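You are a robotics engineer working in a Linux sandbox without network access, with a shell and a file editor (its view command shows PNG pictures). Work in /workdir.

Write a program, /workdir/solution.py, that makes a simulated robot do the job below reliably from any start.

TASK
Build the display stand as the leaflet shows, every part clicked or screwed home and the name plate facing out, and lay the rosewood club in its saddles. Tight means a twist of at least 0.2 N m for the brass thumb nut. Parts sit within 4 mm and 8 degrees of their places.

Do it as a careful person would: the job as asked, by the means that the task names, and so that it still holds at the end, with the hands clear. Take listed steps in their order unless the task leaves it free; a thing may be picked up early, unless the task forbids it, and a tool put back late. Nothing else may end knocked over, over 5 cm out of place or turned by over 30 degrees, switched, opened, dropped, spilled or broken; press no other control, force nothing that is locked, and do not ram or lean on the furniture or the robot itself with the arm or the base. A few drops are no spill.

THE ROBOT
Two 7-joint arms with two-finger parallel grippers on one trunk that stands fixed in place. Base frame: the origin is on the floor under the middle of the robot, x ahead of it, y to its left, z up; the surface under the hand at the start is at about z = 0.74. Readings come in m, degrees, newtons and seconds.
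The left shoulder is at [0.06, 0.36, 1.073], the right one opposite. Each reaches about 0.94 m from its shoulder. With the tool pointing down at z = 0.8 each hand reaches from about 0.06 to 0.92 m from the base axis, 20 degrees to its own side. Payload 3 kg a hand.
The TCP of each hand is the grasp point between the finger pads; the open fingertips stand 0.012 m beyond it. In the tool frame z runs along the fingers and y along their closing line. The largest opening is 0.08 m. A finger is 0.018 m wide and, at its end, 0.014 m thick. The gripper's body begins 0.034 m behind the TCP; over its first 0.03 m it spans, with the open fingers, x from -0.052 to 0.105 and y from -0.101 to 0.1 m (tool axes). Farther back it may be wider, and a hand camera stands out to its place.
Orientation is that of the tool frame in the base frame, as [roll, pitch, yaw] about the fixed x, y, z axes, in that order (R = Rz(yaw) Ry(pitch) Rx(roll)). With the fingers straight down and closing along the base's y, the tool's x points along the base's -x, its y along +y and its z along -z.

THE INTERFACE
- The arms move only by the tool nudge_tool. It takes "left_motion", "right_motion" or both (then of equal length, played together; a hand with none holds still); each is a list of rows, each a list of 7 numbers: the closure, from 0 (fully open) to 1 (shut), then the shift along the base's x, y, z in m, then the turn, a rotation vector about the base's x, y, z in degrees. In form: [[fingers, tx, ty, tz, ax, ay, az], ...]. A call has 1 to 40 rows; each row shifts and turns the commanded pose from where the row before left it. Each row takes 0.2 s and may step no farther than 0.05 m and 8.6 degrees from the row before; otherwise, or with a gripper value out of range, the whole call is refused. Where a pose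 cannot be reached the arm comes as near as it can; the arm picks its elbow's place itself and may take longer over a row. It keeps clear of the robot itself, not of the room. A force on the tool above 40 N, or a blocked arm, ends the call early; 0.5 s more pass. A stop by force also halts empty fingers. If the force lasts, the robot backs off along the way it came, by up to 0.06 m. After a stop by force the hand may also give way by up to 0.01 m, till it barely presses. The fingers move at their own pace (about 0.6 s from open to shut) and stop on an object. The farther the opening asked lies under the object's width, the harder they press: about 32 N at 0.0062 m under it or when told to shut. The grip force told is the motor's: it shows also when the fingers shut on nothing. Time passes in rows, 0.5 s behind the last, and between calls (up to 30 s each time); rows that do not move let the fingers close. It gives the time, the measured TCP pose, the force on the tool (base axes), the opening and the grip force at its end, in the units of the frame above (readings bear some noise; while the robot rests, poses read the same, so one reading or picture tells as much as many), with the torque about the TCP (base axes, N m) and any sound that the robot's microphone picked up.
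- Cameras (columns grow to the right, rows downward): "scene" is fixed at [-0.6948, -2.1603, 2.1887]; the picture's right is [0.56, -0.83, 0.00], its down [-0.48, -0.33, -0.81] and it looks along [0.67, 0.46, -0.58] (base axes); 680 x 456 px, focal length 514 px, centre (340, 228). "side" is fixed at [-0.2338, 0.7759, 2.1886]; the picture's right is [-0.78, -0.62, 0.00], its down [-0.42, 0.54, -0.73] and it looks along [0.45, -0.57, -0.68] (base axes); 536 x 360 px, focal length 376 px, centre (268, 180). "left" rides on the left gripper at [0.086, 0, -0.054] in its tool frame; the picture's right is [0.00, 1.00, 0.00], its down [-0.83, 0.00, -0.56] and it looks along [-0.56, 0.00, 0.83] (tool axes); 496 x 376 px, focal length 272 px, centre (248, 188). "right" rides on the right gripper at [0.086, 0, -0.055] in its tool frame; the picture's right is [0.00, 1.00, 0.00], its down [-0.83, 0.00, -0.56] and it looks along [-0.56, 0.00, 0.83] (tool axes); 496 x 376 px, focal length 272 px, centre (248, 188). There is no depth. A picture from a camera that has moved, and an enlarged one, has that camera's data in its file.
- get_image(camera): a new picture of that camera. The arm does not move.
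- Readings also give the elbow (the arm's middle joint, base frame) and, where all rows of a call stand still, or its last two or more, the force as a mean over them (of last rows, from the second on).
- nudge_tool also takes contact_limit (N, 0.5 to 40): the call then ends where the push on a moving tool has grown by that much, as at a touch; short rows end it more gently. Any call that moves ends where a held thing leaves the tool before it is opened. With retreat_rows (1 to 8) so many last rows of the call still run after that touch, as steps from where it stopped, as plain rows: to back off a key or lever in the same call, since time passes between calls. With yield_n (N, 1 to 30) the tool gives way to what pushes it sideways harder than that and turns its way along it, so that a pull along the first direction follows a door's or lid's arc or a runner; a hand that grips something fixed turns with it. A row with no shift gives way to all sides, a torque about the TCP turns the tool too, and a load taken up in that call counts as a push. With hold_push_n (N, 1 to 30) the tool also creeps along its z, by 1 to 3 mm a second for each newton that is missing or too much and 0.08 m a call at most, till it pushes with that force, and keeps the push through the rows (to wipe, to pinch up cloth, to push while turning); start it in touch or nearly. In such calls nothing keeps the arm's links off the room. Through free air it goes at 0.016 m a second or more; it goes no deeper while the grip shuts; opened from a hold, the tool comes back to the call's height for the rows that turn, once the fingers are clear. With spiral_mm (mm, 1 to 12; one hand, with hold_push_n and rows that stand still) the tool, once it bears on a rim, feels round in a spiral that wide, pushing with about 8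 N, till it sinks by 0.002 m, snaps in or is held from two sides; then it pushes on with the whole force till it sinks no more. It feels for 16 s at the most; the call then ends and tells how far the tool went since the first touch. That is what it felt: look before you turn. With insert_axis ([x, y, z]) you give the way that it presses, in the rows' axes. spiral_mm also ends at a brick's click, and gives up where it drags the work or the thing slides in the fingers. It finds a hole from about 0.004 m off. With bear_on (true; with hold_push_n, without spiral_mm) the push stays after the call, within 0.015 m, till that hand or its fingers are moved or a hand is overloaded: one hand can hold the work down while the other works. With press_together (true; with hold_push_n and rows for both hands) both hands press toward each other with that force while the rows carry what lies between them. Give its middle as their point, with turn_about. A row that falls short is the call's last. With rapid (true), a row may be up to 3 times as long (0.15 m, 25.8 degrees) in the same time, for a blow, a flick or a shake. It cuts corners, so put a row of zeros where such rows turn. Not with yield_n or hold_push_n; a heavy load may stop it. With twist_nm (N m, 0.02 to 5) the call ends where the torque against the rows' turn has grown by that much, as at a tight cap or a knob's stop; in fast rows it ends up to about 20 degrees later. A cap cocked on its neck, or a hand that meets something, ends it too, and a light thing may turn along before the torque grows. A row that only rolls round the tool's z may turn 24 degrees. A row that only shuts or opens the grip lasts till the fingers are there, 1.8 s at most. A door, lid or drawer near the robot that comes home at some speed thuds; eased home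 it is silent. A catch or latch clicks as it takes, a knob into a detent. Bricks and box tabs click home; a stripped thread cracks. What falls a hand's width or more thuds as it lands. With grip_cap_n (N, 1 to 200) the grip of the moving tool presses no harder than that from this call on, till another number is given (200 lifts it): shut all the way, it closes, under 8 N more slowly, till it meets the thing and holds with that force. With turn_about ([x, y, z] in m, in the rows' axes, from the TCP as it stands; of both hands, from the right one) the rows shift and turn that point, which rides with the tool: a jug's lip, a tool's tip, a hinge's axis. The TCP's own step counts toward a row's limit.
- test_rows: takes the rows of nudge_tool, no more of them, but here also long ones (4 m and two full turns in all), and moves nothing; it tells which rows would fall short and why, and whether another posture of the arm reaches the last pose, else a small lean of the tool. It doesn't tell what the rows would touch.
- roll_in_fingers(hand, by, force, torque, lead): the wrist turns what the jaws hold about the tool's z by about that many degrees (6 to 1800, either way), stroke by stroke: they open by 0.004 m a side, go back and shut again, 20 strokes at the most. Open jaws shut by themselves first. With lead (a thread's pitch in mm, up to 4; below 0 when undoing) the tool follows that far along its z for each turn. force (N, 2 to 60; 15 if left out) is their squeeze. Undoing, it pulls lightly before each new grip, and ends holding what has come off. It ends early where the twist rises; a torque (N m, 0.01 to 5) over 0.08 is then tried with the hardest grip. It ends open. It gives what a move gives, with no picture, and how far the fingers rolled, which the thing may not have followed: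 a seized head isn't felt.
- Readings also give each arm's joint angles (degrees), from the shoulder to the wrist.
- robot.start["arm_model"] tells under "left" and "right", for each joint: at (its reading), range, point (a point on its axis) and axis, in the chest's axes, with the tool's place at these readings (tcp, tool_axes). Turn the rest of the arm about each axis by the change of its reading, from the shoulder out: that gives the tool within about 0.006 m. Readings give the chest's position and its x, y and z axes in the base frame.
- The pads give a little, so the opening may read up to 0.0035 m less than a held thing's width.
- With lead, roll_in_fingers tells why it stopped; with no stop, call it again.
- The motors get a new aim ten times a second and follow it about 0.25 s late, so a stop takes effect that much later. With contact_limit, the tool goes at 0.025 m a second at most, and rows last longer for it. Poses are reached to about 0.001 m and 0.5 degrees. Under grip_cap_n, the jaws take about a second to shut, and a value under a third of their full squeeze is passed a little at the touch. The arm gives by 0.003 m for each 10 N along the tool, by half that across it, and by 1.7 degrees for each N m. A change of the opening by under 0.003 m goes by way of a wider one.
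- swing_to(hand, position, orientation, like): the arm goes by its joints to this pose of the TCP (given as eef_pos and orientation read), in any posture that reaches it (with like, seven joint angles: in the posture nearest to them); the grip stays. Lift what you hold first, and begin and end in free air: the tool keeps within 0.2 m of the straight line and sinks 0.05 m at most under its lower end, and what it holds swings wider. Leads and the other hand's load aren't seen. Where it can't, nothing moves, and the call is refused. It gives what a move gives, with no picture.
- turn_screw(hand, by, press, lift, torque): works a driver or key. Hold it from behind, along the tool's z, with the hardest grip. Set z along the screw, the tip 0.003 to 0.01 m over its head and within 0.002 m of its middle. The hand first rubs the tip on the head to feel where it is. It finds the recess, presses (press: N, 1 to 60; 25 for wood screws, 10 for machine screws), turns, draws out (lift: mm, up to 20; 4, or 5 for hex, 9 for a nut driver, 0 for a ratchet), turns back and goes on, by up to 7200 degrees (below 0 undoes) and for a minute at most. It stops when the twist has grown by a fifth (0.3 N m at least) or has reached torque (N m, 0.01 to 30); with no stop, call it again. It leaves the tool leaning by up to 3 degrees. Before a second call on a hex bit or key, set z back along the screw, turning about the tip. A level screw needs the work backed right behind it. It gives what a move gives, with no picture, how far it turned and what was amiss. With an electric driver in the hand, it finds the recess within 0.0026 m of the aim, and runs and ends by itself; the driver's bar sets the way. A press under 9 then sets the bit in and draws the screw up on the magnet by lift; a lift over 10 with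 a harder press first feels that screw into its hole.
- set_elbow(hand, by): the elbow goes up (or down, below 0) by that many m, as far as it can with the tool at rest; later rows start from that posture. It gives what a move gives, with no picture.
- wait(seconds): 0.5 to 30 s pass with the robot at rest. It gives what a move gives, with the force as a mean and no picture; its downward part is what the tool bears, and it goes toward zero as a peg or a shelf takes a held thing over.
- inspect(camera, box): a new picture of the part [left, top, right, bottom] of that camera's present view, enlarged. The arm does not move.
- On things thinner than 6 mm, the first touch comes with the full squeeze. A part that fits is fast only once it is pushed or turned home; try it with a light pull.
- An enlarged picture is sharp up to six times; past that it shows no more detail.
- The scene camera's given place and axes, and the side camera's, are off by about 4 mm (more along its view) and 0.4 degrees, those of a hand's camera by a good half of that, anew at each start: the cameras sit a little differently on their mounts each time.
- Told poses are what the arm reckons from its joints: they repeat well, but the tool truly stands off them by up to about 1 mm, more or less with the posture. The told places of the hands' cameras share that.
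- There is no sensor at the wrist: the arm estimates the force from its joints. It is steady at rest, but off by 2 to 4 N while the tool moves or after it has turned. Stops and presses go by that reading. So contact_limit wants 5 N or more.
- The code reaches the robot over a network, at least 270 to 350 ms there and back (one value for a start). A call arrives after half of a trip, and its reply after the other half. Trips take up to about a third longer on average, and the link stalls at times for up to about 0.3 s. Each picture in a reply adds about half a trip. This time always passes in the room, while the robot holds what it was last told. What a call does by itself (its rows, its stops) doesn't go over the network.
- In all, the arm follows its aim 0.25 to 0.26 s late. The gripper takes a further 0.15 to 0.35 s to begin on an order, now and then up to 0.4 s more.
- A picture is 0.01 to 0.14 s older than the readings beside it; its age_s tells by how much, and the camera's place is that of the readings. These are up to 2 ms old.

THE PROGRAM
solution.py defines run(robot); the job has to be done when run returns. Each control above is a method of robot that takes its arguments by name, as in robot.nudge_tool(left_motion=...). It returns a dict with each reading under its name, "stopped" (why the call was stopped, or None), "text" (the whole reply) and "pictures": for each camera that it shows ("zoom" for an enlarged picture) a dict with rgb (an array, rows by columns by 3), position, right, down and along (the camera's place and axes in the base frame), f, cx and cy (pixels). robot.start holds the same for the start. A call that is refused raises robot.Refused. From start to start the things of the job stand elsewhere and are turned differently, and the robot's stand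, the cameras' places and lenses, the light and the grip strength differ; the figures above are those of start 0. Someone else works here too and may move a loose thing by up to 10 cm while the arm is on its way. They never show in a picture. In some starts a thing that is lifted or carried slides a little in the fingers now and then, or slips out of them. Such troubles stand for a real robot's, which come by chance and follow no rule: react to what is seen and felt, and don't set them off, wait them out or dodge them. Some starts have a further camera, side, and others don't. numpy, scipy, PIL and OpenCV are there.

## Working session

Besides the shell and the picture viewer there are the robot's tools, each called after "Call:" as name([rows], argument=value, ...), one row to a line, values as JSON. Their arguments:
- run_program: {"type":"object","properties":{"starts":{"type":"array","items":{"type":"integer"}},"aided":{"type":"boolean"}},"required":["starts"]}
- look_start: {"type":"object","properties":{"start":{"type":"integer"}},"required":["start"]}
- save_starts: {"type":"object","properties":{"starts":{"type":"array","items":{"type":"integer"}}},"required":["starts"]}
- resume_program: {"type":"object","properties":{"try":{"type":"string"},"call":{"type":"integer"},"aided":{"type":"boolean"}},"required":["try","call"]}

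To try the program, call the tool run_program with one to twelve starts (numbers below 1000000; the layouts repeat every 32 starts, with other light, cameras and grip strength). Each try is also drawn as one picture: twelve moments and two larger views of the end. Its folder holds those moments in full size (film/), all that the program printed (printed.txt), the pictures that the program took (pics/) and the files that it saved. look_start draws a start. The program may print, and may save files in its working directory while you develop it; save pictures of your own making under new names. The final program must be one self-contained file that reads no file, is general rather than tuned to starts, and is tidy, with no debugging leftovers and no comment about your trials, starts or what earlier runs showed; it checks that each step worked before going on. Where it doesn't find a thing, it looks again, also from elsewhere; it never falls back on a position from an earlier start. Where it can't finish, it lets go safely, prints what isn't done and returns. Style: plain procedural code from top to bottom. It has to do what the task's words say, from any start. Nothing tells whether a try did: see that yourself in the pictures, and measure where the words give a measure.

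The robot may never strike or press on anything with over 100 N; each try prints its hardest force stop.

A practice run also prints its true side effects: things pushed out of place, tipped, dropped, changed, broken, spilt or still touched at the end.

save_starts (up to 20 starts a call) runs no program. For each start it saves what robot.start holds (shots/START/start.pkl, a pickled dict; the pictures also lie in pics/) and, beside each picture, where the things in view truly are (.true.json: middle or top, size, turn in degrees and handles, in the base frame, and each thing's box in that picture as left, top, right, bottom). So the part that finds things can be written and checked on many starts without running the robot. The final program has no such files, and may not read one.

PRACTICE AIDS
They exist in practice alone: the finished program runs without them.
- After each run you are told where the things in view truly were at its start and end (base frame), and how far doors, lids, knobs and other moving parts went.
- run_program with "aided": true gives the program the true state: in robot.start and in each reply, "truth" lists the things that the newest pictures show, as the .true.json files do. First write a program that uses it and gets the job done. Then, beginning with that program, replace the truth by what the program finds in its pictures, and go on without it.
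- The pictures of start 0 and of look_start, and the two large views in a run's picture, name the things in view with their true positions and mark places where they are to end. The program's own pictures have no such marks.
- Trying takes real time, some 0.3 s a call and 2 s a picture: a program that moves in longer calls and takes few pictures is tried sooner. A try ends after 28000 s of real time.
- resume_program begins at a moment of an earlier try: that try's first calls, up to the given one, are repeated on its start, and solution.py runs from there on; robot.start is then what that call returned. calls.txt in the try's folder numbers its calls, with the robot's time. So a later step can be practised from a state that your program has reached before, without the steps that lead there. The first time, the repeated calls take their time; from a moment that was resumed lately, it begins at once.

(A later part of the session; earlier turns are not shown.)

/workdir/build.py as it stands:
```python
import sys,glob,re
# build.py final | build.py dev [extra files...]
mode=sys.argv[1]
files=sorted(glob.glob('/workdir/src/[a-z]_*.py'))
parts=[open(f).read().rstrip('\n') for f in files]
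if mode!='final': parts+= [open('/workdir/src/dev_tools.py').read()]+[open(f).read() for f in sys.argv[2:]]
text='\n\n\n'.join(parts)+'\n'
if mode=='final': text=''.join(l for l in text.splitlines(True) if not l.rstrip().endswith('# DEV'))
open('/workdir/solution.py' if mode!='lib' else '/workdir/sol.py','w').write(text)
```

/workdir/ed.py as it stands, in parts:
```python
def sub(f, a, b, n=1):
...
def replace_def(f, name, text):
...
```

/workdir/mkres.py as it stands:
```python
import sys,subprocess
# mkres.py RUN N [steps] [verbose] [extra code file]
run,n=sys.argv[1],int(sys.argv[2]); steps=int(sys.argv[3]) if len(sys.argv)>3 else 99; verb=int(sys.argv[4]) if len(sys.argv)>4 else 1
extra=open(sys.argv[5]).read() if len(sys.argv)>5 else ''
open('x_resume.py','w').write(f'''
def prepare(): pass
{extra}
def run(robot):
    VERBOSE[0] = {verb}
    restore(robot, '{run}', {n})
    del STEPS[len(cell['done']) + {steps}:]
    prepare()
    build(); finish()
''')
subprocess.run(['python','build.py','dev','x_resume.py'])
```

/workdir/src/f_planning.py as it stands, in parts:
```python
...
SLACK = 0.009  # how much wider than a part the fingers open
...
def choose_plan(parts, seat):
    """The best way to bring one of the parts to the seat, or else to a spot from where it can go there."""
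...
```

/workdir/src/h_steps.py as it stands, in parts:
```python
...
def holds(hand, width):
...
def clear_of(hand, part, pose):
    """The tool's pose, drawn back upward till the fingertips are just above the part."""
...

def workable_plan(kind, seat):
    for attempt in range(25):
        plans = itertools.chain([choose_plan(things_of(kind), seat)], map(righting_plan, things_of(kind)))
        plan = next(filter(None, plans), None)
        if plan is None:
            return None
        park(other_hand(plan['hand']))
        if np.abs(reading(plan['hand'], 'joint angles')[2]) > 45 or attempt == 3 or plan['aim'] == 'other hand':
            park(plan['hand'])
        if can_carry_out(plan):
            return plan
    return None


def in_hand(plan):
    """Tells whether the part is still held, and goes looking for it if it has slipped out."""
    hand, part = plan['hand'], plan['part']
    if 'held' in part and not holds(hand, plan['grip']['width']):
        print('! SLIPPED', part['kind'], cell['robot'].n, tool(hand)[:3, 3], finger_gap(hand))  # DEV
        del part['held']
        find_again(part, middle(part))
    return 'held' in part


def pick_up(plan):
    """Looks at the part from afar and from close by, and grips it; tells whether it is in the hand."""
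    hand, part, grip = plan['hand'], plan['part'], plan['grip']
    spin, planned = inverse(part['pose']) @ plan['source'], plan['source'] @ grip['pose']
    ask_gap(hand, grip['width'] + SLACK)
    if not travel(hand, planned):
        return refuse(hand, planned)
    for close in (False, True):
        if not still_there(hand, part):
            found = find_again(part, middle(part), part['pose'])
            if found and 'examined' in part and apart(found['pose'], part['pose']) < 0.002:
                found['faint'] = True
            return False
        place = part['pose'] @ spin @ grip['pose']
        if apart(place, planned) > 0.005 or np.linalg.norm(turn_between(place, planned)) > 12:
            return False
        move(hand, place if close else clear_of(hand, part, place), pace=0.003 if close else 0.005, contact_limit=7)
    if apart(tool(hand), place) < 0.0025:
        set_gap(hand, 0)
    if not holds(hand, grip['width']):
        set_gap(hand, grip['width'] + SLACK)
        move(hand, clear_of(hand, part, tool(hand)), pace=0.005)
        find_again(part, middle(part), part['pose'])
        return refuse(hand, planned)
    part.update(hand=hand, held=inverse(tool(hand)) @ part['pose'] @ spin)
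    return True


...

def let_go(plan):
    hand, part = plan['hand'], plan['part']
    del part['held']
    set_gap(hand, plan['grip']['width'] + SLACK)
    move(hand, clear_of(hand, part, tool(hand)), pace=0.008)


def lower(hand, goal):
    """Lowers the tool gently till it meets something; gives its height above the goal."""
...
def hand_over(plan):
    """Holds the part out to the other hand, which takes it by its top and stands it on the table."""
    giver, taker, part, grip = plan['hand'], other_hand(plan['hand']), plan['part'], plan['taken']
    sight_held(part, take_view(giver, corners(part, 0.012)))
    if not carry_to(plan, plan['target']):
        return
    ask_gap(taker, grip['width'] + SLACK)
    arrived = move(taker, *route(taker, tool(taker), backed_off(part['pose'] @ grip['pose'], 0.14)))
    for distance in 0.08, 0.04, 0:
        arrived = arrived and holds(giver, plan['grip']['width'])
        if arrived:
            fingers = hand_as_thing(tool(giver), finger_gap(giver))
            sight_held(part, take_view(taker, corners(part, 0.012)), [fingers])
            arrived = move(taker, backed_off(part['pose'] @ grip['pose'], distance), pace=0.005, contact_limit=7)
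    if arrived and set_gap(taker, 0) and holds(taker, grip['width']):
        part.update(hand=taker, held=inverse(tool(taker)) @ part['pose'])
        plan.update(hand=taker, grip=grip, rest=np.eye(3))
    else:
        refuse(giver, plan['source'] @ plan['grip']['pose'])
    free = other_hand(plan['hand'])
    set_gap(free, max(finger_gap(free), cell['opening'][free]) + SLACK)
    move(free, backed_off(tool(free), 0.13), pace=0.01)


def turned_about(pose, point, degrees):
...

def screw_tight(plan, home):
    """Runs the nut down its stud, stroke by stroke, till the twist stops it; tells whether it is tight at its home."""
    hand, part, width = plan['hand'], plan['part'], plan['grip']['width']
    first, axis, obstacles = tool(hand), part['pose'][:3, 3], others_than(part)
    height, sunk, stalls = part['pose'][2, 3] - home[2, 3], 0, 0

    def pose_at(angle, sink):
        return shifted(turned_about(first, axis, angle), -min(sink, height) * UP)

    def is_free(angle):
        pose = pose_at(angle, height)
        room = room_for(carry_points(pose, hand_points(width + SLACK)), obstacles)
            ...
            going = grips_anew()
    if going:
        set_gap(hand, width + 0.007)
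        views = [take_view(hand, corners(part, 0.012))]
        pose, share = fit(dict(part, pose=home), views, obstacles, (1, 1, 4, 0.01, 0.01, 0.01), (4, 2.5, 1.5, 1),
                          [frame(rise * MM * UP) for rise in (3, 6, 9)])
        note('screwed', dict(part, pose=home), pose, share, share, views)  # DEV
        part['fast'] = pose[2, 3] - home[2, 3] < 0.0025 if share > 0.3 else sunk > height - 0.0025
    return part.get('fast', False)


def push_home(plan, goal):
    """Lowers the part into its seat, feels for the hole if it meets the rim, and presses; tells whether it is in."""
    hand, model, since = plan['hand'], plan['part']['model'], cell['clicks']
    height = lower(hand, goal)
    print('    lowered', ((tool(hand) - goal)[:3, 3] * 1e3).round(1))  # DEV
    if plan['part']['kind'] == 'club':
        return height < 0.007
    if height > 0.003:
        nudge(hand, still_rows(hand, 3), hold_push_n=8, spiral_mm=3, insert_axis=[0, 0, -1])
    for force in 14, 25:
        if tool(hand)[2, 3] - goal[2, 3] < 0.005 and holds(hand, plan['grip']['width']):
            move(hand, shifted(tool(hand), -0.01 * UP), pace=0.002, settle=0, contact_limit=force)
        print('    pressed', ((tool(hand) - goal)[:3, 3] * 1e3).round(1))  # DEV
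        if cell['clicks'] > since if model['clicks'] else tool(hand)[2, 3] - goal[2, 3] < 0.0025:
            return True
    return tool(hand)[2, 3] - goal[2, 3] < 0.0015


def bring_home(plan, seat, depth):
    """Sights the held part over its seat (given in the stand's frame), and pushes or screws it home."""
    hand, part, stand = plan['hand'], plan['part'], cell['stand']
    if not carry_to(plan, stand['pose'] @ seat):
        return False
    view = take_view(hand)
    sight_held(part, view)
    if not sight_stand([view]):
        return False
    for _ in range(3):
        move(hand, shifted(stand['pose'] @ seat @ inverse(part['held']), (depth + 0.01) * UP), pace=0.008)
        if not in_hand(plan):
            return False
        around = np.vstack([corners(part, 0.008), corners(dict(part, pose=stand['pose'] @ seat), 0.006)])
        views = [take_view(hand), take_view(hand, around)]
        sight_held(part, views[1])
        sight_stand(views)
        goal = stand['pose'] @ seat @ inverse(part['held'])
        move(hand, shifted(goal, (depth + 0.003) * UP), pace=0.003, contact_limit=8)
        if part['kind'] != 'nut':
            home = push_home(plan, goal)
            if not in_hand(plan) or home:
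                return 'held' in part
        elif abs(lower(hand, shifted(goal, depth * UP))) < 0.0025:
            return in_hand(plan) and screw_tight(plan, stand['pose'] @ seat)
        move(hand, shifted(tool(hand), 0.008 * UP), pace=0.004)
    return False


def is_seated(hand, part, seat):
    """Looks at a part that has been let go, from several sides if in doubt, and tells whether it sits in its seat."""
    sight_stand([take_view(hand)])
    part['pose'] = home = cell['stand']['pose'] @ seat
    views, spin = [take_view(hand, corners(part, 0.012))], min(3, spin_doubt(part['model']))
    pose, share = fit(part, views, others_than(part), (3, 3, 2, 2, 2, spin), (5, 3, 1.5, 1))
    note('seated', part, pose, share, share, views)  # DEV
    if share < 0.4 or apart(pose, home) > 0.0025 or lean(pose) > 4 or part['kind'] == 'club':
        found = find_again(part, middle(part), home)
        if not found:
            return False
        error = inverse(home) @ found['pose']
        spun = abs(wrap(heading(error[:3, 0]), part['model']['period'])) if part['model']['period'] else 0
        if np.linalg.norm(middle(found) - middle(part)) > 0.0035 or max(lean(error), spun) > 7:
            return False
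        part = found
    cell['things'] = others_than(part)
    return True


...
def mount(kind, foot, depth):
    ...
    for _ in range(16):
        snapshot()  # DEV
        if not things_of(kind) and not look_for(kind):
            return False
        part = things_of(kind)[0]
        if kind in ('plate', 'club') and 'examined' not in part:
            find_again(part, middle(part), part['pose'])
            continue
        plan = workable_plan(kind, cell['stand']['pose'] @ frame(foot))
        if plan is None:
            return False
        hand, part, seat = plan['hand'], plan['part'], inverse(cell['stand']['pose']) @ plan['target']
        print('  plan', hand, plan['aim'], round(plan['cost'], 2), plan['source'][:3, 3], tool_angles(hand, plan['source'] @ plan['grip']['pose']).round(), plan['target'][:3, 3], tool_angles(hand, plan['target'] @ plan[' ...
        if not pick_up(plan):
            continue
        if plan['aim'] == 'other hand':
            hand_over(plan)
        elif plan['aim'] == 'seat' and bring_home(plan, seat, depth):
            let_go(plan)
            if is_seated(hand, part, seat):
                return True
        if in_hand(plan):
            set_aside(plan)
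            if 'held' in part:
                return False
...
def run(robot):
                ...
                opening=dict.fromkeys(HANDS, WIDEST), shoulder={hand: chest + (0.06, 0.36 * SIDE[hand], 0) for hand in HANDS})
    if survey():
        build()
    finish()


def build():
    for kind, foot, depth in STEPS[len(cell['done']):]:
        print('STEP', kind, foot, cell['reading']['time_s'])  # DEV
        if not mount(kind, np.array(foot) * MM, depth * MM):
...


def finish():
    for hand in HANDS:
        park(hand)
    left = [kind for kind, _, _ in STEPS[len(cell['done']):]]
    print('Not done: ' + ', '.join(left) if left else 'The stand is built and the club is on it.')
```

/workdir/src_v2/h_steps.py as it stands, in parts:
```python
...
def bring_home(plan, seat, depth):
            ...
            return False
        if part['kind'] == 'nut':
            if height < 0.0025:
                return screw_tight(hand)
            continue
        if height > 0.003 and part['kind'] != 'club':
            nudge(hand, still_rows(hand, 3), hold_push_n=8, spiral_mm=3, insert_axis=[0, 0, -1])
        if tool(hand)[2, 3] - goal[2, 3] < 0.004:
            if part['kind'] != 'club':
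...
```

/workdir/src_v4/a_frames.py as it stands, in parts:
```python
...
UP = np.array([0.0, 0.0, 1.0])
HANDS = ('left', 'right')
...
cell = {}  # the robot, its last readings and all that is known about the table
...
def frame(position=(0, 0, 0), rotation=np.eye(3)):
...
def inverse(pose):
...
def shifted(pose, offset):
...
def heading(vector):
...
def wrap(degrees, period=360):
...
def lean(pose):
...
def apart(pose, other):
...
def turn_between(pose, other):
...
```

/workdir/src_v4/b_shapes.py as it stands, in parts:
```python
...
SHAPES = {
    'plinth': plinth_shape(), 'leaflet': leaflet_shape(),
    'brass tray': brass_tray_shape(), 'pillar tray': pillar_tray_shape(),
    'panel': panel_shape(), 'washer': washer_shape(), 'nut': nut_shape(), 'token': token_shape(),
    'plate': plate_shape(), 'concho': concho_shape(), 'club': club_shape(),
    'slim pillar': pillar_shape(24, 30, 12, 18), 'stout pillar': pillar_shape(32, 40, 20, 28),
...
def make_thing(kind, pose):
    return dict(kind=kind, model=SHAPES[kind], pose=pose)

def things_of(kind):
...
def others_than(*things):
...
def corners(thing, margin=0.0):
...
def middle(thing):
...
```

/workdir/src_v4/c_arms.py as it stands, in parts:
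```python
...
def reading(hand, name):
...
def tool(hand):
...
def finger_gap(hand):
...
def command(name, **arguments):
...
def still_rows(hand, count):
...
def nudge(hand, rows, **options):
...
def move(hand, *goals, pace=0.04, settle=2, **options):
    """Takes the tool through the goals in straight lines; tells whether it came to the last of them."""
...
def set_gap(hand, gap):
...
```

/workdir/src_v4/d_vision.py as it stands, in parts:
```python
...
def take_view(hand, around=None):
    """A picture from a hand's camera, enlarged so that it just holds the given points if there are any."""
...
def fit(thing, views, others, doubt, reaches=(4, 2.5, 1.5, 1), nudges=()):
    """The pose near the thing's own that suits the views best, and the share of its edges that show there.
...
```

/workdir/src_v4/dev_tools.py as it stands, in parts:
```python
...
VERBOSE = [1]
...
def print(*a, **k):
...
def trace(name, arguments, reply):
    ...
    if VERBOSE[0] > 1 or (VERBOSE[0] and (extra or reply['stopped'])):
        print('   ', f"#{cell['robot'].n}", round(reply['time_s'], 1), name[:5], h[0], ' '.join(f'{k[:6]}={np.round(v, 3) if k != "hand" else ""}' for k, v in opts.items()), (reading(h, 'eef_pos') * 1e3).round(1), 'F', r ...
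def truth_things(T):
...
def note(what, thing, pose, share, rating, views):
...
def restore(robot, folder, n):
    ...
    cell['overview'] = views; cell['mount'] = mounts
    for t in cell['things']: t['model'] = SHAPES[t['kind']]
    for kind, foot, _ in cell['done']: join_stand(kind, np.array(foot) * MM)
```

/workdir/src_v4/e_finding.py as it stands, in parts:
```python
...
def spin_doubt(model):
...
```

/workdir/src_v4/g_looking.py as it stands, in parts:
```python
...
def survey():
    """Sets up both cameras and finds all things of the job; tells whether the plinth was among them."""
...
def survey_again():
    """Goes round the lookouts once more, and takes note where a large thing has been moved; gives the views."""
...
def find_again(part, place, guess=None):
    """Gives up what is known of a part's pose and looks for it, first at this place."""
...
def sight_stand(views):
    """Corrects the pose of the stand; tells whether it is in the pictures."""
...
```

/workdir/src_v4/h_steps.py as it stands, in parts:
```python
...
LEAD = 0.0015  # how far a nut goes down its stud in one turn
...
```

```bash
cd /workdir && cat > e2.py <<'EOF'
from ed import *
sub('b', "return dict(kind=kind, model=SHAPES[kind], pose=pose)", '''"""Later marks: a held part has its hand, its width there and its pose in that hand; a fast one can't be lifted."""
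    return dict(kind=kind, model=SHAPES[kind], pose=pose, fast=False)''')
sub('/workdir/src/dev_tools.py', "for t in cell['things']: t['model'] = SHAPES[t['kind']]", "for t in cell['things']: t['model'] = SHAPES[t['kind']]; t.setdefault('fast', False)")
replace_def('h', 'in_hand', '''
def in_hand(part):
    """Tells whether the part is still held, and goes looking for it if it has slipped out."""
    if 'held' in part and not holds(part['hand'], part['width']):
        print('! SLIPPED', part['kind'], cell['robot'].n, tool(part['hand'])[:3, 3], finger_gap(part['hand']))  # DEV
        del part['held']
        find_again(part, middle(part))
    return 'held' in part
''')
sub('h', "in_hand(plan)", "in_hand(part)", 0)
sub('h', "part.update(hand=hand, held=inverse(tool(hand)) @ part['pose'] @ spin)", "part.update(hand=hand, width=grip['width'], held=inverse(tool(hand)) @ part['pose'] @ spin)")
sub('h', "part.update(hand=taker, held=inverse(tool(taker)) @ part['pose'])", "part.update(hand=taker, width=grip['width'], held=inverse(tool(taker)) @ part['pose'])")
sub('h', "arrived = arrived and holds(giver, plan['grip']['width'])", "arrived = arrived and holds(giver, part['width'])")
replace_def('h', 'let_go', '''
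def let_go(part):
    hand = part['hand']
    del part['held']
    set_gap(hand, part['width'] + SLACK)
    move(hand, clear_of(hand, part, tool(hand)), pace=0.008)
''')
sub('h', "let_go(plan)", "let_go(part)", 0)
sub('h', '''def screw_tight(plan, home):
    """Runs the nut down its stud, stroke by stroke, till the twist stops it; tells whether it is tight at its home."""
    hand, part, width = plan['hand'], plan['part'], plan['grip']['width']
''', '''def screw_tight(part, home):
    """Runs the nut down its stud, stroke by stroke, till the twist stops it; if that is at its home, it is fast."""
    hand, width = part['hand'], part['width']
''')
sub('h', """
    return part.get('fast', False)""", "")
replace_def('h', 'push_home', '''
def push_home(part, goal):
    """Lowers the part into its seat, feels for the hole if it meets the rim, and presses; tells whether it is in."""
    hand, clicks, since = part['hand'], part['model']['clicks'], cell['clicks']
    height = lower(hand, goal)
    print('    lowered', ((tool(hand) - goal)[:3, 3] * 1e3).round(1))  # DEV
    if part['kind'] == 'club':
        return height < 0.007
    if height > 0.003:
        nudge(hand, still_rows(hand, 3), hold_push_n=8, spiral_mm=3, insert_axis=[0, 0, -1])
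    for force in 14, 25:
        if tool(hand)[2, 3] - goal[2, 3] < 0.005 and holds(hand, part['width']):
            move(hand, shifted(tool(hand), -0.01 * UP), pace=0.002, settle=0, contact_limit=force)
        print('    pressed', ((tool(hand) - goal)[:3, 3] * 1e3).round(1))  # DEV
        height, part['fast'] = tool(hand)[2, 3] - goal[2, 3], clicks and cell['clicks'] > since
        if part['fast'] or (height < 0.0025 and not clicks):
            return True
    return height < 0.0015
''')
sub('h', '''    """Sights the held part over its seat (given in the stand's frame), and pushes or screws it home."""''',
 '''    """Sights the held part over its seat (given in the stand's frame), and pushes it home or sets it on its thread."""''')
sub('h', """        if part['kind'] != 'nut':
            home = push_home(plan, goal)
            if not in_hand(part) or home:
                return 'held' in part
        elif abs(lower(hand, shifted(goal, depth * UP))) < 0.0025:
            return in_hand(part) and screw_tight(plan, stand['pose'] @ seat)
""", """        if part['kind'] == 'nut':
            arrived = abs(lower(hand, shifted(goal, depth * UP))) < 0.0025
        else:
            arrived = push_home(part, goal)
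        if arrived or not holds(hand, part['width']):
            return part['fast'] or in_hand(part)
""")
replace_def('h', 'is_seated', '''
def shows_as_known(hand, part):
    views, spin = [take_view(hand, corners(part, 0.012))], min(3, spin_doubt(part['model']))
    pose, share = fit(part, views, others_than(part), (3, 3, 2, 2, 2, spin), (5, 3, 1.5, 1))
    note('seated', part, pose, share, share, views)  # DEV
    return share > 0.4 and apart(pose, part['pose']) < 0.0025 and lean(pose) < 4


def is_seated(hand, part, seat):
    """Looks at a part that has been let go, from several sides if in doubt, and tells whether it sits in its seat."""
    in_place = sight_stand([take_view(hand)])
    if not in_place:
        survey_again()
    part['pose'] = home = cell['stand']['pose'] @ seat
    if not part['fast'] and not (in_place and part['kind'] not in ('nut', 'club') and shows_as_known(hand, part)):
        found = find_again(part, middle(part), home)
        if not found or part['kind'] == 'nut':
            return False
        error = inverse(home) @ found['pose']
        spun = abs(wrap(heading(error[:3, 0]), part['model']['period'])) if part['model']['period'] else 0
        if np.linalg.norm(middle(found) - middle(part)) > 0.0035 or max(lean(error), spun) > 7:
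            return False
        part = found
    cell['things'] = others_than(part)
    return True
''')
sub('h', """def workable_plan(kind, seat):
    for attempt in range(25):
        plans = itertools.chain([choose_plan(things_of(kind), seat)], map(righting_plan, things_of(kind)))
""", """def workable_plan(parts, seat):
    for attempt in range(25):
        plans = itertools.chain([choose_plan(parts, seat)], map(righting_plan, parts))
""")
sub('h', """        plan = workable_plan(kind, cell['stand']['pose'] @ frame(foot))
        if plan is None:
            return False
""", """        home = cell['stand']['pose'] @ frame(foot)
        threaded = [nut for nut in things_of('nut') if np.linalg.norm((nut['pose'] - home)[:2, 3]) < 0.005]
        plan = workable_plan(threaded * (kind == 'nut') or things_of(kind), home)
        if plan is None or (threaded and plan['aim'] != 'seat'):
            return False
""")
sub('h', """        elif plan['aim'] == 'seat' and bring_home(plan, seat, depth):
            let_go(part)
""", """        elif plan['aim'] == 'seat' and (threaded or bring_home(plan, seat, depth)):
            if kind == 'nut':
                screw_tight(part, cell['stand']['pose'] @ seat)
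            let_go(part)
""")
sub('h', """        threaded = [nut for nut in things_of('nut') if np.linalg.norm((nut['pose'] - home)[:2, 3]) < 0.005]
        plan = workable_plan(threaded * (kind == 'nut') or things_of(kind), home)
""", """        threaded = [nut for nut in things_of(kind) if kind == 'nut' and np.hypot(*(nut['pose'] - home)[:2, 3]) < 0.005]
        plan = workable_plan(threaded or things_of(kind), home)
""")
sub('h', """    if survey():
        build()
    finish()
""", """    try:
        if survey():
            build()
    except robot.Refused as refusal:
        print('The robot refused:', refusal)
    finish()
""")
sub('h', """def finish():
    for hand in HANDS:
""", """def finish():
    \"\"\"Puts down what is still held, takes the hands clear and tells what isn't done.\"\"\"
    for part in cell['things']:
        if 'held' in part:
            hand = part['hand']
            lower(hand, shifted(tool(hand), (cell['table'] - corners(part)[:, 2].min()) * UP))
            let_go(part)
    for hand in HANDS:
""")
EOF
python e2.py && python build.py dev && python lint.py | grep -v "unused local" | head -30; sed -n '/^def screw_tight/,/^def push_home/p' src/h_steps.py; ls runs/024_start77/s*.pkl runs/024_start85/s*.pkl
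```

```text
unused globals ['draw', 'montage', 'restore', 'shot', 'time', 'truth_things']
REDEFINED run
long lines [613, 825, 969, 1022, 1123, 1156, 1420, 1457, 1473, 1873, 1874, 1907, 1918, 1920, 1938, 1939, 1940, 1942, 1951, 1963, 1968, 1971, 1977, 1984, 1987, 1988]
def screw_tight(part, home):
    """Runs the nut down its stud, stroke by stroke, till the twist stops it; if that is at its home, it is fast."""
    hand, width = part['hand'], part['width']
    first, axis, obstacles = tool(hand), part['pose'][:3, 3], others_than(part)
    height, sunk, stalls = part['pose'][2, 3] - home[2, 3], 0, 0

    def pose_at(angle, sink):
        return shifted(turned_about(first, axis, angle), -min(sink, height) * UP)

    def is_free(angle):
        pose = pose_at(angle, height)
        room = room_for(carry_points(pose, hand_points(width + SLACK)), obstacles)
        return arm_ease(hand, pose) > 0.5 * arm_ease(hand, first) and room > 0.3

    def stroke(end, step, lead, **options):
        start = turn_between(first, tool(hand))[2]
        angles = np.linspace(start, end, int(abs(end - start) / step) + 2)[1:]
        move(hand, *(pose_at(angle, sunk + (start - angle) * lead) for angle in angles), settle=1, **options)
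        return start - turn_between(first, tool(hand))[2]

    def grips_anew():
        set_gap(hand, width + 0.007)
        stroke(behind, 7, 0)
        set_gap(hand, 0)
        return holds(hand, width)

    ahead, behind = (max([0, *itertools.takewhile(lambda step: is_free(way * step), range(10, 101, 10))])
                     for way in (-1, 1))
    print('    strokes', ahead, behind, round(height * 1e3, 1))  # DEV
    going = ahead + behind >= 20 or refuse(hand, first)
    stroke(behind, 7, 0)
    while going and stalls < 3 and sunk < height + 0.0025:
        free_run = (height - 0.002 - sunk) / LEAD
        step, twist = (7, 2 * TIGHT) if free_run > 50 else (3, TIGHT)
        gained = stroke(max(-ahead, behind - max(free_run, 50)), step, LEAD, twist_nm=twist)
        sunk, stalls = sunk + gained * LEAD, (stalls + 1) * (gained < 10)
        print('      stroke', round(gained), 'sum', round(sunk / LEAD), stalls)  # DEV
        going = grips_anew()
    for _ in range(2):
        if going:
            stroke(behind - 10, 3, 0)
            going = grips_anew()
    if going:
        set_gap(hand, width + 0.007)
        views = [take_view(hand, corners(part, 0.012))]
        pose, share = fit(dict(part, pose=home), views, obstacles, (1, 1, 4, 0.01, 0.01, 0.01), (4, 2.5, 1.5, 1),
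                          [frame(rise * MM * UP) for rise in (3, 6, 9)])
        note('screwed', dict(part, pose=home), pose, share, share, views)  # DEV
        part['fast'] = pose[2, 3] - home[2, 3] < 0.0025 if share > 0.3 else sunk > height - 0.0025


def push_home(part, goal):
runs/024_start77/s053.pkl
runs/024_start77/s070.pkl
runs/024_start77/s094.pkl
runs/024_start77/s112.pkl
runs/024_start77/s134.pkl
runs/024_start77/s151.pkl
runs/024_start77/s173.pkl
runs/024_start77/s292.pkl
runs/024_start77/s351.pkl
runs/024_start77/s411.pkl
runs/024_start77/s471.pkl
runs/024_start77/s483.pkl
runs/024_start77/s616.pkl
runs/024_start77/s677.pkl
runs/024_start77/s737.pkl
runs/024_start85/s053.pkl
runs/024_start85/s070.pkl
runs/024_start85/s088.pkl
```

```bash
cd /workdir && python mkres.py 024_start103 311 1 1
```

```text
(no output)
```

Call:
resume_program(try="024_start103", call=311, aided=true)

```text
start 103: the program ran to its end; ended at 1387 s after 308 calls; force stops 0; side effects: none; picture: runs/028_start103/film.png
truly, at the start (base frame, m): walnut plinth middle [0.784, -0.02, 0.764], turned -84.0 degrees; red leather panel middle [0.733, -0.33, 0.755], turned 0.0 degrees; wooden token middle [0.517, 0.207, 0.751], turned 163.0 degrees; silver washer middle [0.912, -0.316, 0.744], turned 112.0 degrees; name plate middle [0.593, 0.352, 0.764], turned -90.0 degrees; silver washer middle [0.668, -0.401, 0.748], turned -154.0 degrees; rosewood club middle [0.608, -0.01, 0.774], turned -90.0 degrees; slim pillar middle [0.626, 0.333, 0.781], turned -85.0 degrees; brass thumb nut middle [0.64, -0.533, 0.748], turned -123.0 degrees; brass thumb nut middle [0.766, -0.532, 0.748], turned 45.0 degrees; silver concho middle [0.573, -0.319, 0.757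], turned 150.0 degrees; stout pillar middle [0.729, 0.515, 0.777], turned -82.0 degrees; small saddle middle [0.733, 0.402, 0.756], turned -90.0 degrees; silver concho middle [0.575, -0.498, 0.753], turned -86.0 degrees; large saddle middle [0.723, 0.32, 0.756], turned -90.0 degrees; brass tray middle [0.708, -0.372, 0.747], turned -90.0 degrees
truly, at the end (base frame, m): walnut plinth middle [0.781, -0.016, 0.764], turned -85.0 degrees; red leather panel middle [0.794, -0.015, 0.768], turned 95.0 degrees; wooden token middle [0.517, 0.207, 0.751], turned 163.0 degrees; silver washer middle [0.786, 0.07, 0.776], turned 115.0 degrees; name plate middle [0.593, 0.352, 0.764], turned -90.0 degrees; silver washer middle [0.8, -0.099, 0.776], turned -151.0 degrees; rosewood club middle [0.608, -0.01, 0.774], turned -90.0 degrees; slim pillar middle [0.626, 0.333, 0.781], turned -85.0 degrees; brass thumb nut middle [0.787, 0.07, 0.789], turned 120.0 degrees; brass thumb nut middle [0.8, -0.1, 0.789], turned 133.0 degrees; silver concho middle [0.573, -0.319, 0.757], turned 150.0 degrees; stout pillar middle [0.729, 0.515, 0.777], turned -82.0 degrees; small saddle middle [0.733, 0.402, 0.756], turned -90.0 degrees; silver concho middle [0.575, -0.498, 0.753], turned -86.0 degrees; large saddle middle [0.723, 0.32, 0.756], turned -90.0 degrees
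! SLID nut 0.74 0.89
The stand is built and the club is on it.
```

```bash
cd /workdir; cut -c1-200 runs/028*/log.txt
```

```text
STEP nut (-85, 12, 17) 742.6
   snapshot 311 
  plan left seat 0.7 [ 0.5529 -0.1175  0.7402] [-90.  -0.   0.] [0.789  0.0666 0.7809] [-85.   0.  -0.] 0
        truth brass thumb nut [0.553, -0.117, 0.748] yaw -78.0 tilt 0
      look nut v60 share 0.89 rating 0.89 moved [-0.   0.5 -0. ] [ 0.  0. -0.]
      look nut v61 share 0.85 rating 0.85 moved [ 0.1 -0.1  0. ] [ 0.  0. -0.]
    carry 27 heights [36, 59, 58, 57, 52, 60, 75]
! SLID nut 0.74 0.89
      held nut v62 share 0.89 rating 0.89 moved [-0.8  0.2  1. ] [ 0.2 -2.4  0. ]
      stand plinth v62 share 0.70 rating 0.70 moved [ 0.1  0.1 -0.5] [ 0.1 -0.3  0.4]
      held nut v64 share 0.88 rating 0.88 moved [-0.2 -0.1 -0. ] [-0.1  0.5  0. ]
      stand plinth v64 share 0.64 rating 0.64 moved [-0.2  0.3 -0.1] [0.  0.1 0.2]
    #328 777.3 nudge l contac=6 [788.8  66.8 801.8] F [0.7 0.6 0.1] gap 25.7 | stopped in row 4 (left hand): TOUCH
    strokes 100 50 8.7
      stroke 149 sum 149 0
      stroke 150 sum 299 0
      stroke 150 sum 449 0
      stroke 150 sum 598 0
      stroke 150 sum 748 0
      stroke 150 sum 899 0
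      stroke 150 sum 1049 0
      stroke 150 sum 1199 0
      stroke 150 sum 1350 0
      stroke 150 sum 1499 0
      stroke 118 sum 1618 0
      stroke 49 sum 1667 0
      stroke 50 sum 1717 0
      stroke 50 sum 1767 0
      stroke 49 sum 1816 0
      stroke 50 sum 1866 0
      stroke 50 sum 1916 0
    #398 1005.5 nudge l twist_=0.35 [787.6  65.9 793.6] F [-0.9 -1.5  0.4] gap 26.5 | stopped in row 17 (left hand): the torque grew by the amount asked
      stroke 48 sum 1963 0
    #402 1012.8 nudge l twist_=0.35 [789.1  66.4 793.4] F [-0.8 -0.6  1.4] gap 25.7 | stopped in row 5 (left hand): the torque grew by the amount asked
      stroke 12 sum 1976 0
    #406 1020.0 nudge l twist_=0.35 [789.6  65.2 793.8] F [ 2.9 -0.8  0.5] gap 25.7 | stopped in row 6 (left hand): the torque grew by the amount asked
      stroke 14 sum 1990 0
    #410 1028.0 nudge l twist_=0.35 [788.8  66.3 793.3] F [-2.3 -1.1 -0.6] gap 25.7 | stopped in row 9 (left hand): the torque grew by the amount asked
      stroke 23 sum 2013 0
    #414 1034.0 nudge l twist_=0.35 [789.5  67.1 793.5] F [ 3.1 -0.4 -0.6] gap 26.5 | stopped in row 2 (left hand): the torque grew by the amount asked
      stroke 2 sum 2015 1
      stroke 50 sum 2065 0
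      stroke 50 sum 2115 0
    #426 1064.2 nudge l twist_=0.35 [789.7  68.2 793.2] F [-0.6  1.9  0.8] gap 25.7 | stopped in row 6 (left hand): the torque grew by the amount asked
      stroke 11 sum 2126 0
    #430 1070.8 nudge l twist_=0.35 [789.   67.2 793.2] F [1.6 2.  1. ] gap 25.7 | stopped in row 6 (left hand): the torque grew by the amount asked
      stroke 13 sum 2138 0
    #434 1077.5 nudge l twist_=0.35 [789.   67.  793.3] F [-0.7  1.2 -0.9] gap 25.7 | stopped in row 5 (left hand): the torque grew by the amount asked
      stroke 11 sum 2149 0
    #438 1084.2 nudge l twist_=0.35 [789.   66.4 793.3] F [0.9 0.2 1.2] gap 25.7 | stopped in row 6 (left hand): the torque grew by the amount asked
      stroke 11 sum 2160 0
    #442 1093.3 nudge l twist_=0.35 [787.8  65.7 793. ] F [0.  0.8 0.5] gap 25.7 | stopped in row 16 (left hand): the torque grew by the amount asked
      stroke 42 sum 2203 0
    #446 1100.9 nudge l twist_=0.35 [788.7  66.9 793.1] F [1.2 1.3 0.4] gap 25.7 | stopped in row 5 (left hand): the torque grew by the amount asked
      stroke 10 sum 2213 0
    #450 1106.6 nudge l twist_=0.35 [789.5  66.5 793.2] F [ 0.2 -0.5 -0.1] gap 26.0 | stopped in row 3 (left hand): the torque grew by the amount asked
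      stroke 6 sum 2219 1
    #454 1113.4 nudge l twist_=0.35 [789.2  65.9 793.4] F [ 0.  -0.1 -0.2] gap 25.7 | stopped in row 6 (left hand): the torque grew by the amount asked
      stroke 11 sum 2230 0
    #458 1119.9 nudge l twist_=0.35 [789.1  66.2 793.2] F [ 0.4 -0.8 -1.5] gap 25.7 | stopped in row 6 (left hand): the torque grew by the amount asked
      stroke 10 sum 2240 0
    #462 1125.6 nudge l twist_=0.35 [788.5  66.3 793.2] F [-0.3  0.1  0.7] gap 26.0 | stopped in row 3 (left hand): the torque grew by the amount asked
      stroke 6 sum 2246 1
    #466 1131.5 nudge l twist_=0.35 [788.6  66.5 793.3] F [ 0.  -3.1  0. ] gap 25.7 | stopped in row 6 (left hand): the torque grew by the amount asked
      stroke 11 sum 2257 0
      stroke 49 sum 2306 0
    #474 1149.6 nudge l twist_=0.35 [790.2  66.7 793.2] F [ 0.  -0.7 -1. ] gap 25.7 | stopped in row 6 (left hand): the torque grew by the amount asked
      stroke 11 sum 2317 0
    #478 1158.7 nudge l twist_=0.35 [788.2  64.2 793. ] F [-2.6  0.7  2.9] gap 25.7 | stopped in row 17 (left hand): the torque grew by the amount asked
      stroke 43 sum 2360 0
    #482 1166.6 nudge l twist_=0.35 [788.8  66.8 793.2] F [-2.3  0.2  1.5] gap 25.7 | stopped in row 5 (left hand): the torque grew by the amount asked
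      stroke 12 sum 2372 0
    #486 1173.6 nudge l twist_=0.35 [789.3  65.9 793. ] F [-1.6  0.8  1.5] gap 25.7 | stopped in row 6 (left hand): the torque grew by the amount asked
      stroke 13 sum 2385 0
    #490 1180.3 nudge l twist_=0.35 [789.   66.1 793.2] F [ 1.6 -1.6  0.2] gap 25.7 | stopped in row 7 (left hand): the torque grew by the amount asked
      stroke 12 sum 2397 0
    #494 1186.9 nudge l twist_=0.35 [788.9  66.1 793.1] F [-2.2 -0.4  1.7] gap 25.7 | stopped in row 6 (left hand): the torque grew by the amount asked
      stroke 13 sum 2410 0
    #498 1193.6 nudge l twist_=0.35 [789.1  65.8 793. ] F [-1.  -0.7 -2.3] gap 25.7 | stopped in row 7 (left hand): the torque grew by the amount asked
      stroke 14 sum 2424 0
    #502 1200.1 nudge l twist_=0.35 [788.7  66.  793.3] F [-1.2 -1.9  1.1] gap 26.0 | stopped in row 7 (left hand): the torque grew by the amount asked
      stroke 17 sum 2440 0
    #506 1206.0 nudge l twist_=0.35 [789.5  66.3 793.1] F [ 1.3 -0.9  0.7] gap 26.2 | stopped in row 3 (left hand): the torque grew by the amount asked
      stroke 2 sum 2442 1
    #510 1211.8 nudge l twist_=0.35 [789.   65.4 793.3] F [-0.3 -2.3  0. ] gap 25.7 | stopped in row 4 (left hand): the torque grew by the amount asked
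      stroke 9 sum 2451 2
    #514 1218.3 nudge l twist_=0.35 [787.6  66.7 792.8] F [-3.8  1.1  1.6] gap 25.7 | stopped in row 6 (left hand): the torque grew by the amount asked
      stroke 12 sum 2463 0
    #518 1224.4 nudge l twist_=0.35 [788.5  66.  793.2] F [-2.4 -1.2  1.6] gap 25.7 | stopped in row 6 (left hand): the torque grew by the amount asked
      stroke 11 sum 2474 0
    #522 1230.3 nudge l twist_=0.35 [788.9  66.4 793.5] F [-1.5 -0.9  0. ] gap 26.0 | stopped in row 3 (left hand): the torque grew by the amount asked
      stroke 5 sum 2479 1
    #526 1236.5 nudge l twist_=0.35 [788.8  66.1 793.6] F [-1.8 -1.  -0.5] gap 25.7 | stopped in row 5 (left hand): the torque grew by the amount asked
      stroke 10 sum 2488 2
    #530 1243.2 nudge l twist_=0.35 [788.2  66.6 792.9] F [-0.1 -0.9  0.6] gap 25.7 | stopped in row 6 (left hand): the torque grew by the amount asked
      stroke 11 sum 2499 0
    #534 1249.8 nudge l twist_=0.35 [788.4  66.7 792.9] F [-2.1 -0.7  1.9] gap 25.7 | stopped in row 6 (left hand): the torque grew by the amount asked
      stroke 12 sum 2511 0
    #538 1256.2 nudge l twist_=0.35 [788.6  66.  793.2] F [ 0.4  0.1 -0.4] gap 25.7 | stopped in row 5 (left hand): the torque grew by the amount asked
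      stroke 11 sum 2521 0
    #542 1262.8 nudge l twist_=0.35 [788.5  66.5 793.1] F [-1.1 -1.1 -0.2] gap 25.7 | stopped in row 6 (left hand): the torque grew by the amount asked
      stroke 12 sum 2533 0
    #546 1269.5 nudge l twist_=0.35 [788.6  66.5 793.4] F [-1.7 -0.1  0.7] gap 25.7 | stopped in row 6 (left hand): the torque grew by the amount asked
      stroke 11 sum 2544 0
    #550 1275.5 nudge l twist_=0.35 [789.   65.7 793.1] F [ 0.8 -2.2 -0.9] gap 25.7 | stopped in row 6 (left hand): the torque grew by the amount asked
      stroke 12 sum 2556 0
    #554 1281.9 nudge l twist_=0.35 [788.9  66.7 793.2] F [ 0.6  0.8 -1.2] gap 25.7 | stopped in row 5 (left hand): the torque grew by the amount asked
      stroke 10 sum 2566 0
    #558 1288.4 nudge l twist_=0.35 [788.7  66.7 793.3] F [-0.1 -0.1 -0.9] gap 25.7 | stopped in row 6 (left hand): the torque grew by the amount asked
      stroke 11 sum 2577 0
    #562 1294.8 nudge l twist_=0.35 [789.2  65.8 793.2] F [-0.5 -0.2 -0.2] gap 25.7 | stopped in row 5 (left hand): the torque grew by the amount asked
      stroke 11 sum 2588 0
    #566 1301.2 nudge l twist_=0.35 [789.   66.3 793.1] F [-0.3  0.   1.5] gap 25.7 | stopped in row 5 (left hand): the torque grew by the amount asked
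      stroke 11 sum 2599 0
    #570 1307.7 nudge l twist_=0.35 [789.1  65.9 793.2] F [-1.   0.2  0.1] gap 26.0 | stopped in row 7 (left hand): the torque grew by the amount asked
      stroke 15 sum 2614 0
    #574 1314.5 nudge l twist_=0.35 [788.6  66.  793.2] F [-0.4 -0.3  0.5] gap 25.7 | stopped in row 5 (left hand): the torque grew by the amount asked
      stroke 11 sum 2624 0
    #578 1321.0 nudge l twist_=0.35 [788.1  66.5 793.2] F [ 0.1 -0.2  0.3] gap 25.7 | stopped in row 6 (left hand): the torque grew by the amount asked
      stroke 10 sum 2635 0
    #582 1327.2 nudge l twist_=0.35 [788.6  66.1 793.2] F [-2.5 -1.4  0.1] gap 25.7 | stopped in row 6 (left hand): the torque grew by the amount asked
      stroke 11 sum 2646 0
    #586 1333.9 nudge l twist_=0.35 [788.3  66.5 792.9] F [-1.   0.7 -0.6] gap 25.7 | stopped in row 6 (left hand): the torque grew by the amount asked
      stroke 11 sum 2657 0
    #590 1340.4 nudge l twist_=0.35 [788.9  66.  793. ] F [-0.7 -1.7  0.5] gap 25.7 | stopped in row 6 (left hand): the torque grew by the amount asked
      stroke 11 sum 2668 0
    #594 1346.8 nudge l twist_=0.35 [789.1  65.6 793. ] F [-2.3  1.3 -0.3] gap 25.7 | stopped in row 6 (left hand): the torque grew by the amount asked
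      stroke 11 sum 2680 0
    #598 1353.3 nudge l twist_=0.35 [788.4  66.3 793. ] F [0.  0.5 0.2] gap 25.7 | stopped in row 6 (left hand): the torque grew by the amount asked
      stroke 11 sum 2691 0
    #602 1360.2 nudge l twist_=0.35 [788.4  66.2 793.1] F [-1.5  1.2  1.6] gap 25.7 | stopped in row 6 (left hand): the torque grew by the amount asked
      stroke 10 sum 2701 0
        truth walnut plinth [0.781, -0.016, 0.764] yaw -85.0 tilt 0
        truth red leather panel [0.794, -0.015, 0.768] yaw 95.0 tilt 0
        truth silver washer [0.786, 0.07, 0.776] yaw 115.0 tilt 0
      screwed nut v65 share 0.67 rating 0.67 moved [-2.1 -1.2  0. ] [ 0. -0.  0.]
        truth silver washer [0.8, -0.099, 0.776] yaw -151.0 tilt 0
      stand plinth v66 share 0.66 rating 0.66 moved [-3.2 -2.9  0.4] [-0.   0.1 -0.8]
The stand is built and the club is on it.
```

```bash
cd /workdir && ls -l --time-style=full-iso runs/028*/ | head -30; tail -5 runs/028*/calls.txt | cut -c1-200; grep -n "" runs/028*/calls.txt | sed -n '396,404p' | cut -c1-200; uptime
```

```text
total 10884
-rw-r--r-- 1 agent agent   14146 1970-01-01 00:00:00.000000000 +0000 calls.txt
drwxr-xr-x 2 agent agent    4096 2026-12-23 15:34:59.232813873 +0000 film
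-rw-r--r-- 1 agent agent 1747490 1970-01-01 00:00:00.000000000 +0000 film.png
-rw-r--r-- 1 agent agent   10702 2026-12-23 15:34:28.843546228 +0000 log.txt
-rw-r--r-- 1 agent agent  585235 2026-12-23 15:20:33.154352564 +0000 n060_look.pkl
-rw-r--r-- 1 agent agent  585235 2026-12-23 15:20:35.439960806 +0000 n061_look.pkl
-rw-r--r-- 1 agent agent  585416 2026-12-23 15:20:43.218532128 +0000 n062_held.pkl
-rw-r--r-- 1 agent agent  585443 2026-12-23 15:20:43.252792637 +0000 n062_stand.pkl
-rw-r--r-- 1 agent agent  585416 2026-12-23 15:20:45.781372731 +0000 n064_held.pkl
-rw-r--r-- 1 agent agent  585446 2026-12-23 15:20:45.858385652 +0000 n064_stand.pkl
-rw-r--r-- 1 agent agent  585424 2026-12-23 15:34:23.031370316 +0000 n065_screwed.pkl
-rw-r--r-- 1 agent agent  585326 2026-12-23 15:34:26.200890983 +0000 n066_stand.pkl
drwxr-xr-x 2 agent agent    4096 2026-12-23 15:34:26.119723727 +0000 pics
-rw-r--r-- 1 agent agent      63 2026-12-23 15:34:28.843546228 +0000 printed.txt
-rw-r--r-- 1 agent agent  602594 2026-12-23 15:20:27.193339103 +0000 s311.pkl
-rw-r--r-- 1 agent agent  103266 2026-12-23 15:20:25.866042654 +0000 solution.py
-rw-r--r-- 1 agent agent  561835 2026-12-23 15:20:33.147363814 +0000 v060.pkl
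-rw-r--r-- 1 agent agent  561835 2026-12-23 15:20:35.433255651 +0000 v061.pkl
-rw-r--r-- 1 agent agent  562084 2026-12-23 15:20:43.209506007 +0000 v062.pkl
-rw-r--r-- 1 agent agent  561957 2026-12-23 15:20:45.101009389 +0000 v063.pkl
-rw-r--r-- 1 agent agent  561957 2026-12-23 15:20:45.767748736 +0000 v064.pkl
-rw-r--r-- 1 agent agent  561957 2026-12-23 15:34:23.006273739 +0000 v065.pkl
-rw-r--r-- 1 agent agent  562084 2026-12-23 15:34:26.137761835 +0000 v066.pkl
615 1379.0 s inspect
616 1380.8 s nudge_tool
617 1382.6 s nudge_tool
618 1382.9 s get_image
619 1387.3 s nudge_tool
396:396 997.9 s nudge_tool
397:397 999.3 s nudge_tool
398:398 1005.5 s nudge_tool
399:399 1006.9 s nudge_tool
400:400 1009.3 s nudge_tool
401:401 1010.7 s nudge_tool
402:402 1012.8 s nudge_tool
403:403 1014.6 s nudge_tool
404:404 1016.0 s nudge_tool
 15:36:04 up  9:32,  0 users,  load average: 0.10, 0.05, 0.01
```

```bash
cd /workdir && python - <<'EOF'
from ed import *
sub('/workdir/src/dev_tools.py', """f"#{cell['robot'].n}", round(reply['time_s'], 1),""", """f"#{cell['robot'].n}", round(reply['time_s'], 1), time.strftime('%M:%S'),""")
sub('h', "print('STEP', kind, foot, cell['reading']['time_s'])  # DEV", "print('STEP', kind, foot, cell['reading']['time_s'], time.strftime('%H:%M:%S'))  # DEV")
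EOF
cat > x_nut2.py <<'EOF'
def screw_tight(part, home):
    hand, width = part['hand'], part['width']
    first, axis = tool(hand), part['pose'][:3, 3]
    height, sunk = part['pose'][2, 3] - home[2, 3], 0
    VERBOSE[0] = 0
    def pose_at(angle, sink):
        return shifted(turned_about(first, axis, angle), -min(sink, height) * UP)
    def stroke(end, step, lead, settle=1, **options):
        start = turn_between(first, tool(hand))[2]
        angles = np.linspace(start, end, int(abs(end - start) / step) + 2)[1:]
        move(hand, *(pose_at(angle, sunk + (start - angle) * lead) for angle in angles), settle=settle, **options)
        return start - turn_between(first, tool(hand))[2]
    def anew(to=50):
        set_gap(hand, width + 0.007); stroke(to, 7, 0); set_gap(hand, 0)
    def tr():
        T = cell['robot'].get_image(camera=hand)['truth']
        return [(x['name'][:1], x['centre'], x['yaw']) for x in T if x['name'] == 'walnut plinth' or ('nut' in x['name'] and np.hypot(*(np.array(x['centre'][:2]) - tool(hand)[:2, 3])) < 0.02)]
    stroke(50, 7, 0)
    for k in range(11):
        sunk += LEAD * stroke(-100, 7, LEAD); anew()
    print(time.strftime('%M:%S'), 'coarse', sunk / LEAD, tr())
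    T = []
    for k in range(10):
        sunk += LEAD * stroke(30, 3, LEAD, settle=3); T.append(reading(hand, 'wrist_torque')[2]); anew()
    print(time.strftime('%M:%S'), 'free', sunk / LEAD, T, np.mean(T), tr())
    stroke(50, 7, 0); set_gap(hand, width + 0.007); stroke(0, 7, 0)
    for tq in 0.1, 0.2, 0.3, 0.4:
        r = command('roll_in_fingers', hand=hand, by=400 if tq == 0.1 else 60, force=15, torque=tq, lead=1.5)
        print(time.strftime('%M:%S'), 'roll', tq, [l for l in r['text'].split('\n') if not l.startswith(('left_', 'right_', 'chest', 'truth', 'time'))], reading(hand, 'orientation'), tr())
        stroke(0, 7, 0)
    sunk = height
    anew()
    for by, n in (10, 8), (20, 10):
        T = []
        for k in range(n):
            stroke(50 - by, 3, 0, settle=3); T.append(reading(hand, 'wrist_torque')[2]); anew()
        print(time.strftime('%M:%S'), 'tight', by, T, np.mean(T), tr())
    part['fast'] = True
EOF
python mkres.py 024_start103 311 1 1 x_nut2.py
```

```text
(no output)
```

Call:
resume_program(try="024_start103", call=311, aided=true)

```text
start 103: the program ran to its end; ended at 1224 s after 200 calls; force stops 0; side effects: none; picture: runs/029_start103/film.png
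truly, at the start (base frame, m): walnut plinth middle [0.784, -0.02, 0.764], turned -84.0 degrees; red leather panel middle [0.733, -0.33, 0.755], turned 0.0 degrees; wooden token middle [0.517, 0.207, 0.751], turned 163.0 degrees; silver washer middle [0.912, -0.316, 0.744], turned 112.0 degrees; name plate middle [0.593, 0.352, 0.764], turned -90.0 degrees; silver washer middle [0.668, -0.401, 0.748], turned -154.0 degrees; rosewood club middle [0.608, -0.01, 0.774], turned -90.0 degrees; slim pillar middle [0.626, 0.333, 0.781], turned -85.0 degrees; brass thumb nut middle [0.64, -0.533, 0.748], turned -123.0 degrees; brass thumb nut middle [0.766, -0.532, 0.748], turned 45.0 degrees; silver concho middle [0.573, -0.319, 0.757], turned 150.0 degrees; stout pillar middle [0.729, 0.515, 0.777], turned -82.0 degrees; small saddle middle [0.733, 0.402, 0.756], turned -90.0 degrees; silver concho middle [0.575, -0.498, 0.753], turned -86.0 degrees; large saddle middle [0.723, 0.32, 0.756], turned -90.0 degrees; brass tray middle [0.708, -0.372, 0.747], turned -90.0 degrees
truly, at the end (base frame, m): walnut plinth middle [0.783, -0.017, 0.764], turned -85.0 degrees; red leather panel middle [0.796, -0.016, 0.768], turned 95.0 degrees; wooden token middle [0.517, 0.207, 0.751], turned 163.0 degrees; silver washer middle [0.788, 0.068, 0.776], turned 115.0 degrees; name plate middle [0.593, 0.352, 0.764], turned -90.0 degrees; silver washer middle [0.803, -0.1, 0.776], turned -151.0 degrees; rosewood club middle [0.608, -0.01, 0.774], turned -90.0 degrees; slim pillar middle [0.626, 0.333, 0.781], turned -85.0 degrees; brass thumb nut middle [0.788, 0.068, 0.789], turned 140.0 degrees; brass thumb nut middle [0.803, -0.101, 0.789], turned 133.0 degrees; silver concho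 middle [0.573, -0.319, 0.757], turned 150.0 degrees; stout pillar middle [0.729, 0.515, 0.777], turned -82.0 degrees; small saddle middle [0.733, 0.402, 0.756], turned -90.0 degrees; silver concho middle [0.575, -0.498, 0.753], turned -86.0 degrees; large saddle middle [0.723, 0.32, 0.756], turned -90.0 degrees
! SLID nut 0.66 0.88
The stand is built and the club is on it.
```

```bash
cd /workdir; tail -n +12 runs/029*/log.txt | cut -c1-700
```

```text
      stand plinth v64 share 0.64 rating 0.64 moved [-0.3  0.2 -0.3] [0.  0.1 0.2]
    #328 778.5 37:30 nudge l contac=6 [788.5  66.4 804. ] F [ 0.2 -0.7  0.6] gap 25.7 | stopped in row 4 (left hand): TOUCH
40:59 coarse 1650.2362056346049 [('w', [0.784, -0.018, 0.764], -85.0), ('b', [0.788, 0.067, 0.79], 80.0)]
43:06 free 1848.6353167701163 [np.float64(-0.15), np.float64(0.06), np.float64(-0.02), np.float64(-0.14), np.float64(0.0), np.float64(0.06), np.float64(0.09), np.float64(0.08), np.float64(-0.19), np.float64(-0.05)] -0.026000000000000002 [('w', [0.783, -0.018, 0.764], -85.0), ('b', [0.788, 0.068, 0.79], -119.0)]
43:44 roll 0.1 ['fingers rolled: 78.0', 'strokes: 3', 'stopped: the twist at the wrist rose to the torque asked for'] [-178.1    0.4   -3.1] [('w', [0.784, -0.018, 0.764], -85.0), ('b', [0.788, 0.068, 0.789], 162.0)]
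44:06 roll 0.2 ['fingers rolled: 47.0', 'strokes: 2', 'stopped: the twist at the wrist rose to the torque asked for'] [-179.1   -2.1   75.2] [('w', [0.784, -0.018, 0.764], -85.0), ('b', [0.788, 0.068, 0.789], 155.0)]
44:20 roll 0.3 ['fingers rolled: 60.0', 'strokes: 1'] [-177.9   -0.9   35.7] [('w', [0.784, -0.018, 0.764], -85.0), ('b', [0.789, 0.068, 0.789], 154.0)]
44:33 roll 0.4 ['fingers rolled: 60.0', 'strokes: 1'] [-177.8   -0.8   35.9] [('w', [0.784, -0.018, 0.764], -85.0), ('b', [0.788, 0.068, 0.789], 154.0)]
45:56 tight 10 [np.float64(0.16), np.float64(0.14), np.float64(-0.17), np.float64(0.13), np.float64(-0.1), np.float64(0.02), np.float64(0.12), np.float64(0.11)] 0.05125 [('w', [0.784, -0.018, 0.764], -85.0), ('b', [0.788, 0.068, 0.789], 149.0)]
47:38 tight 20 [np.float64(0.31), np.float64(0.27), np.float64(0.13), np.float64(0.12), np.float64(0.09), np.float64(0.26), np.float64(0.27), np.float64(0.21), np.float64(0.06), np.float64(0.08)] 0.18000000000000002 [('w', [0.783, -0.017, 0.764], -85.0), ('b', [0.788, 0.068, 0.789], 140.0)]
      stand plinth v65 share 0.69 rating 0.69 moved [-1.7 -1.   0.6] [-0.   0.1 -0.2]
The stand is built and the club is on it.
```

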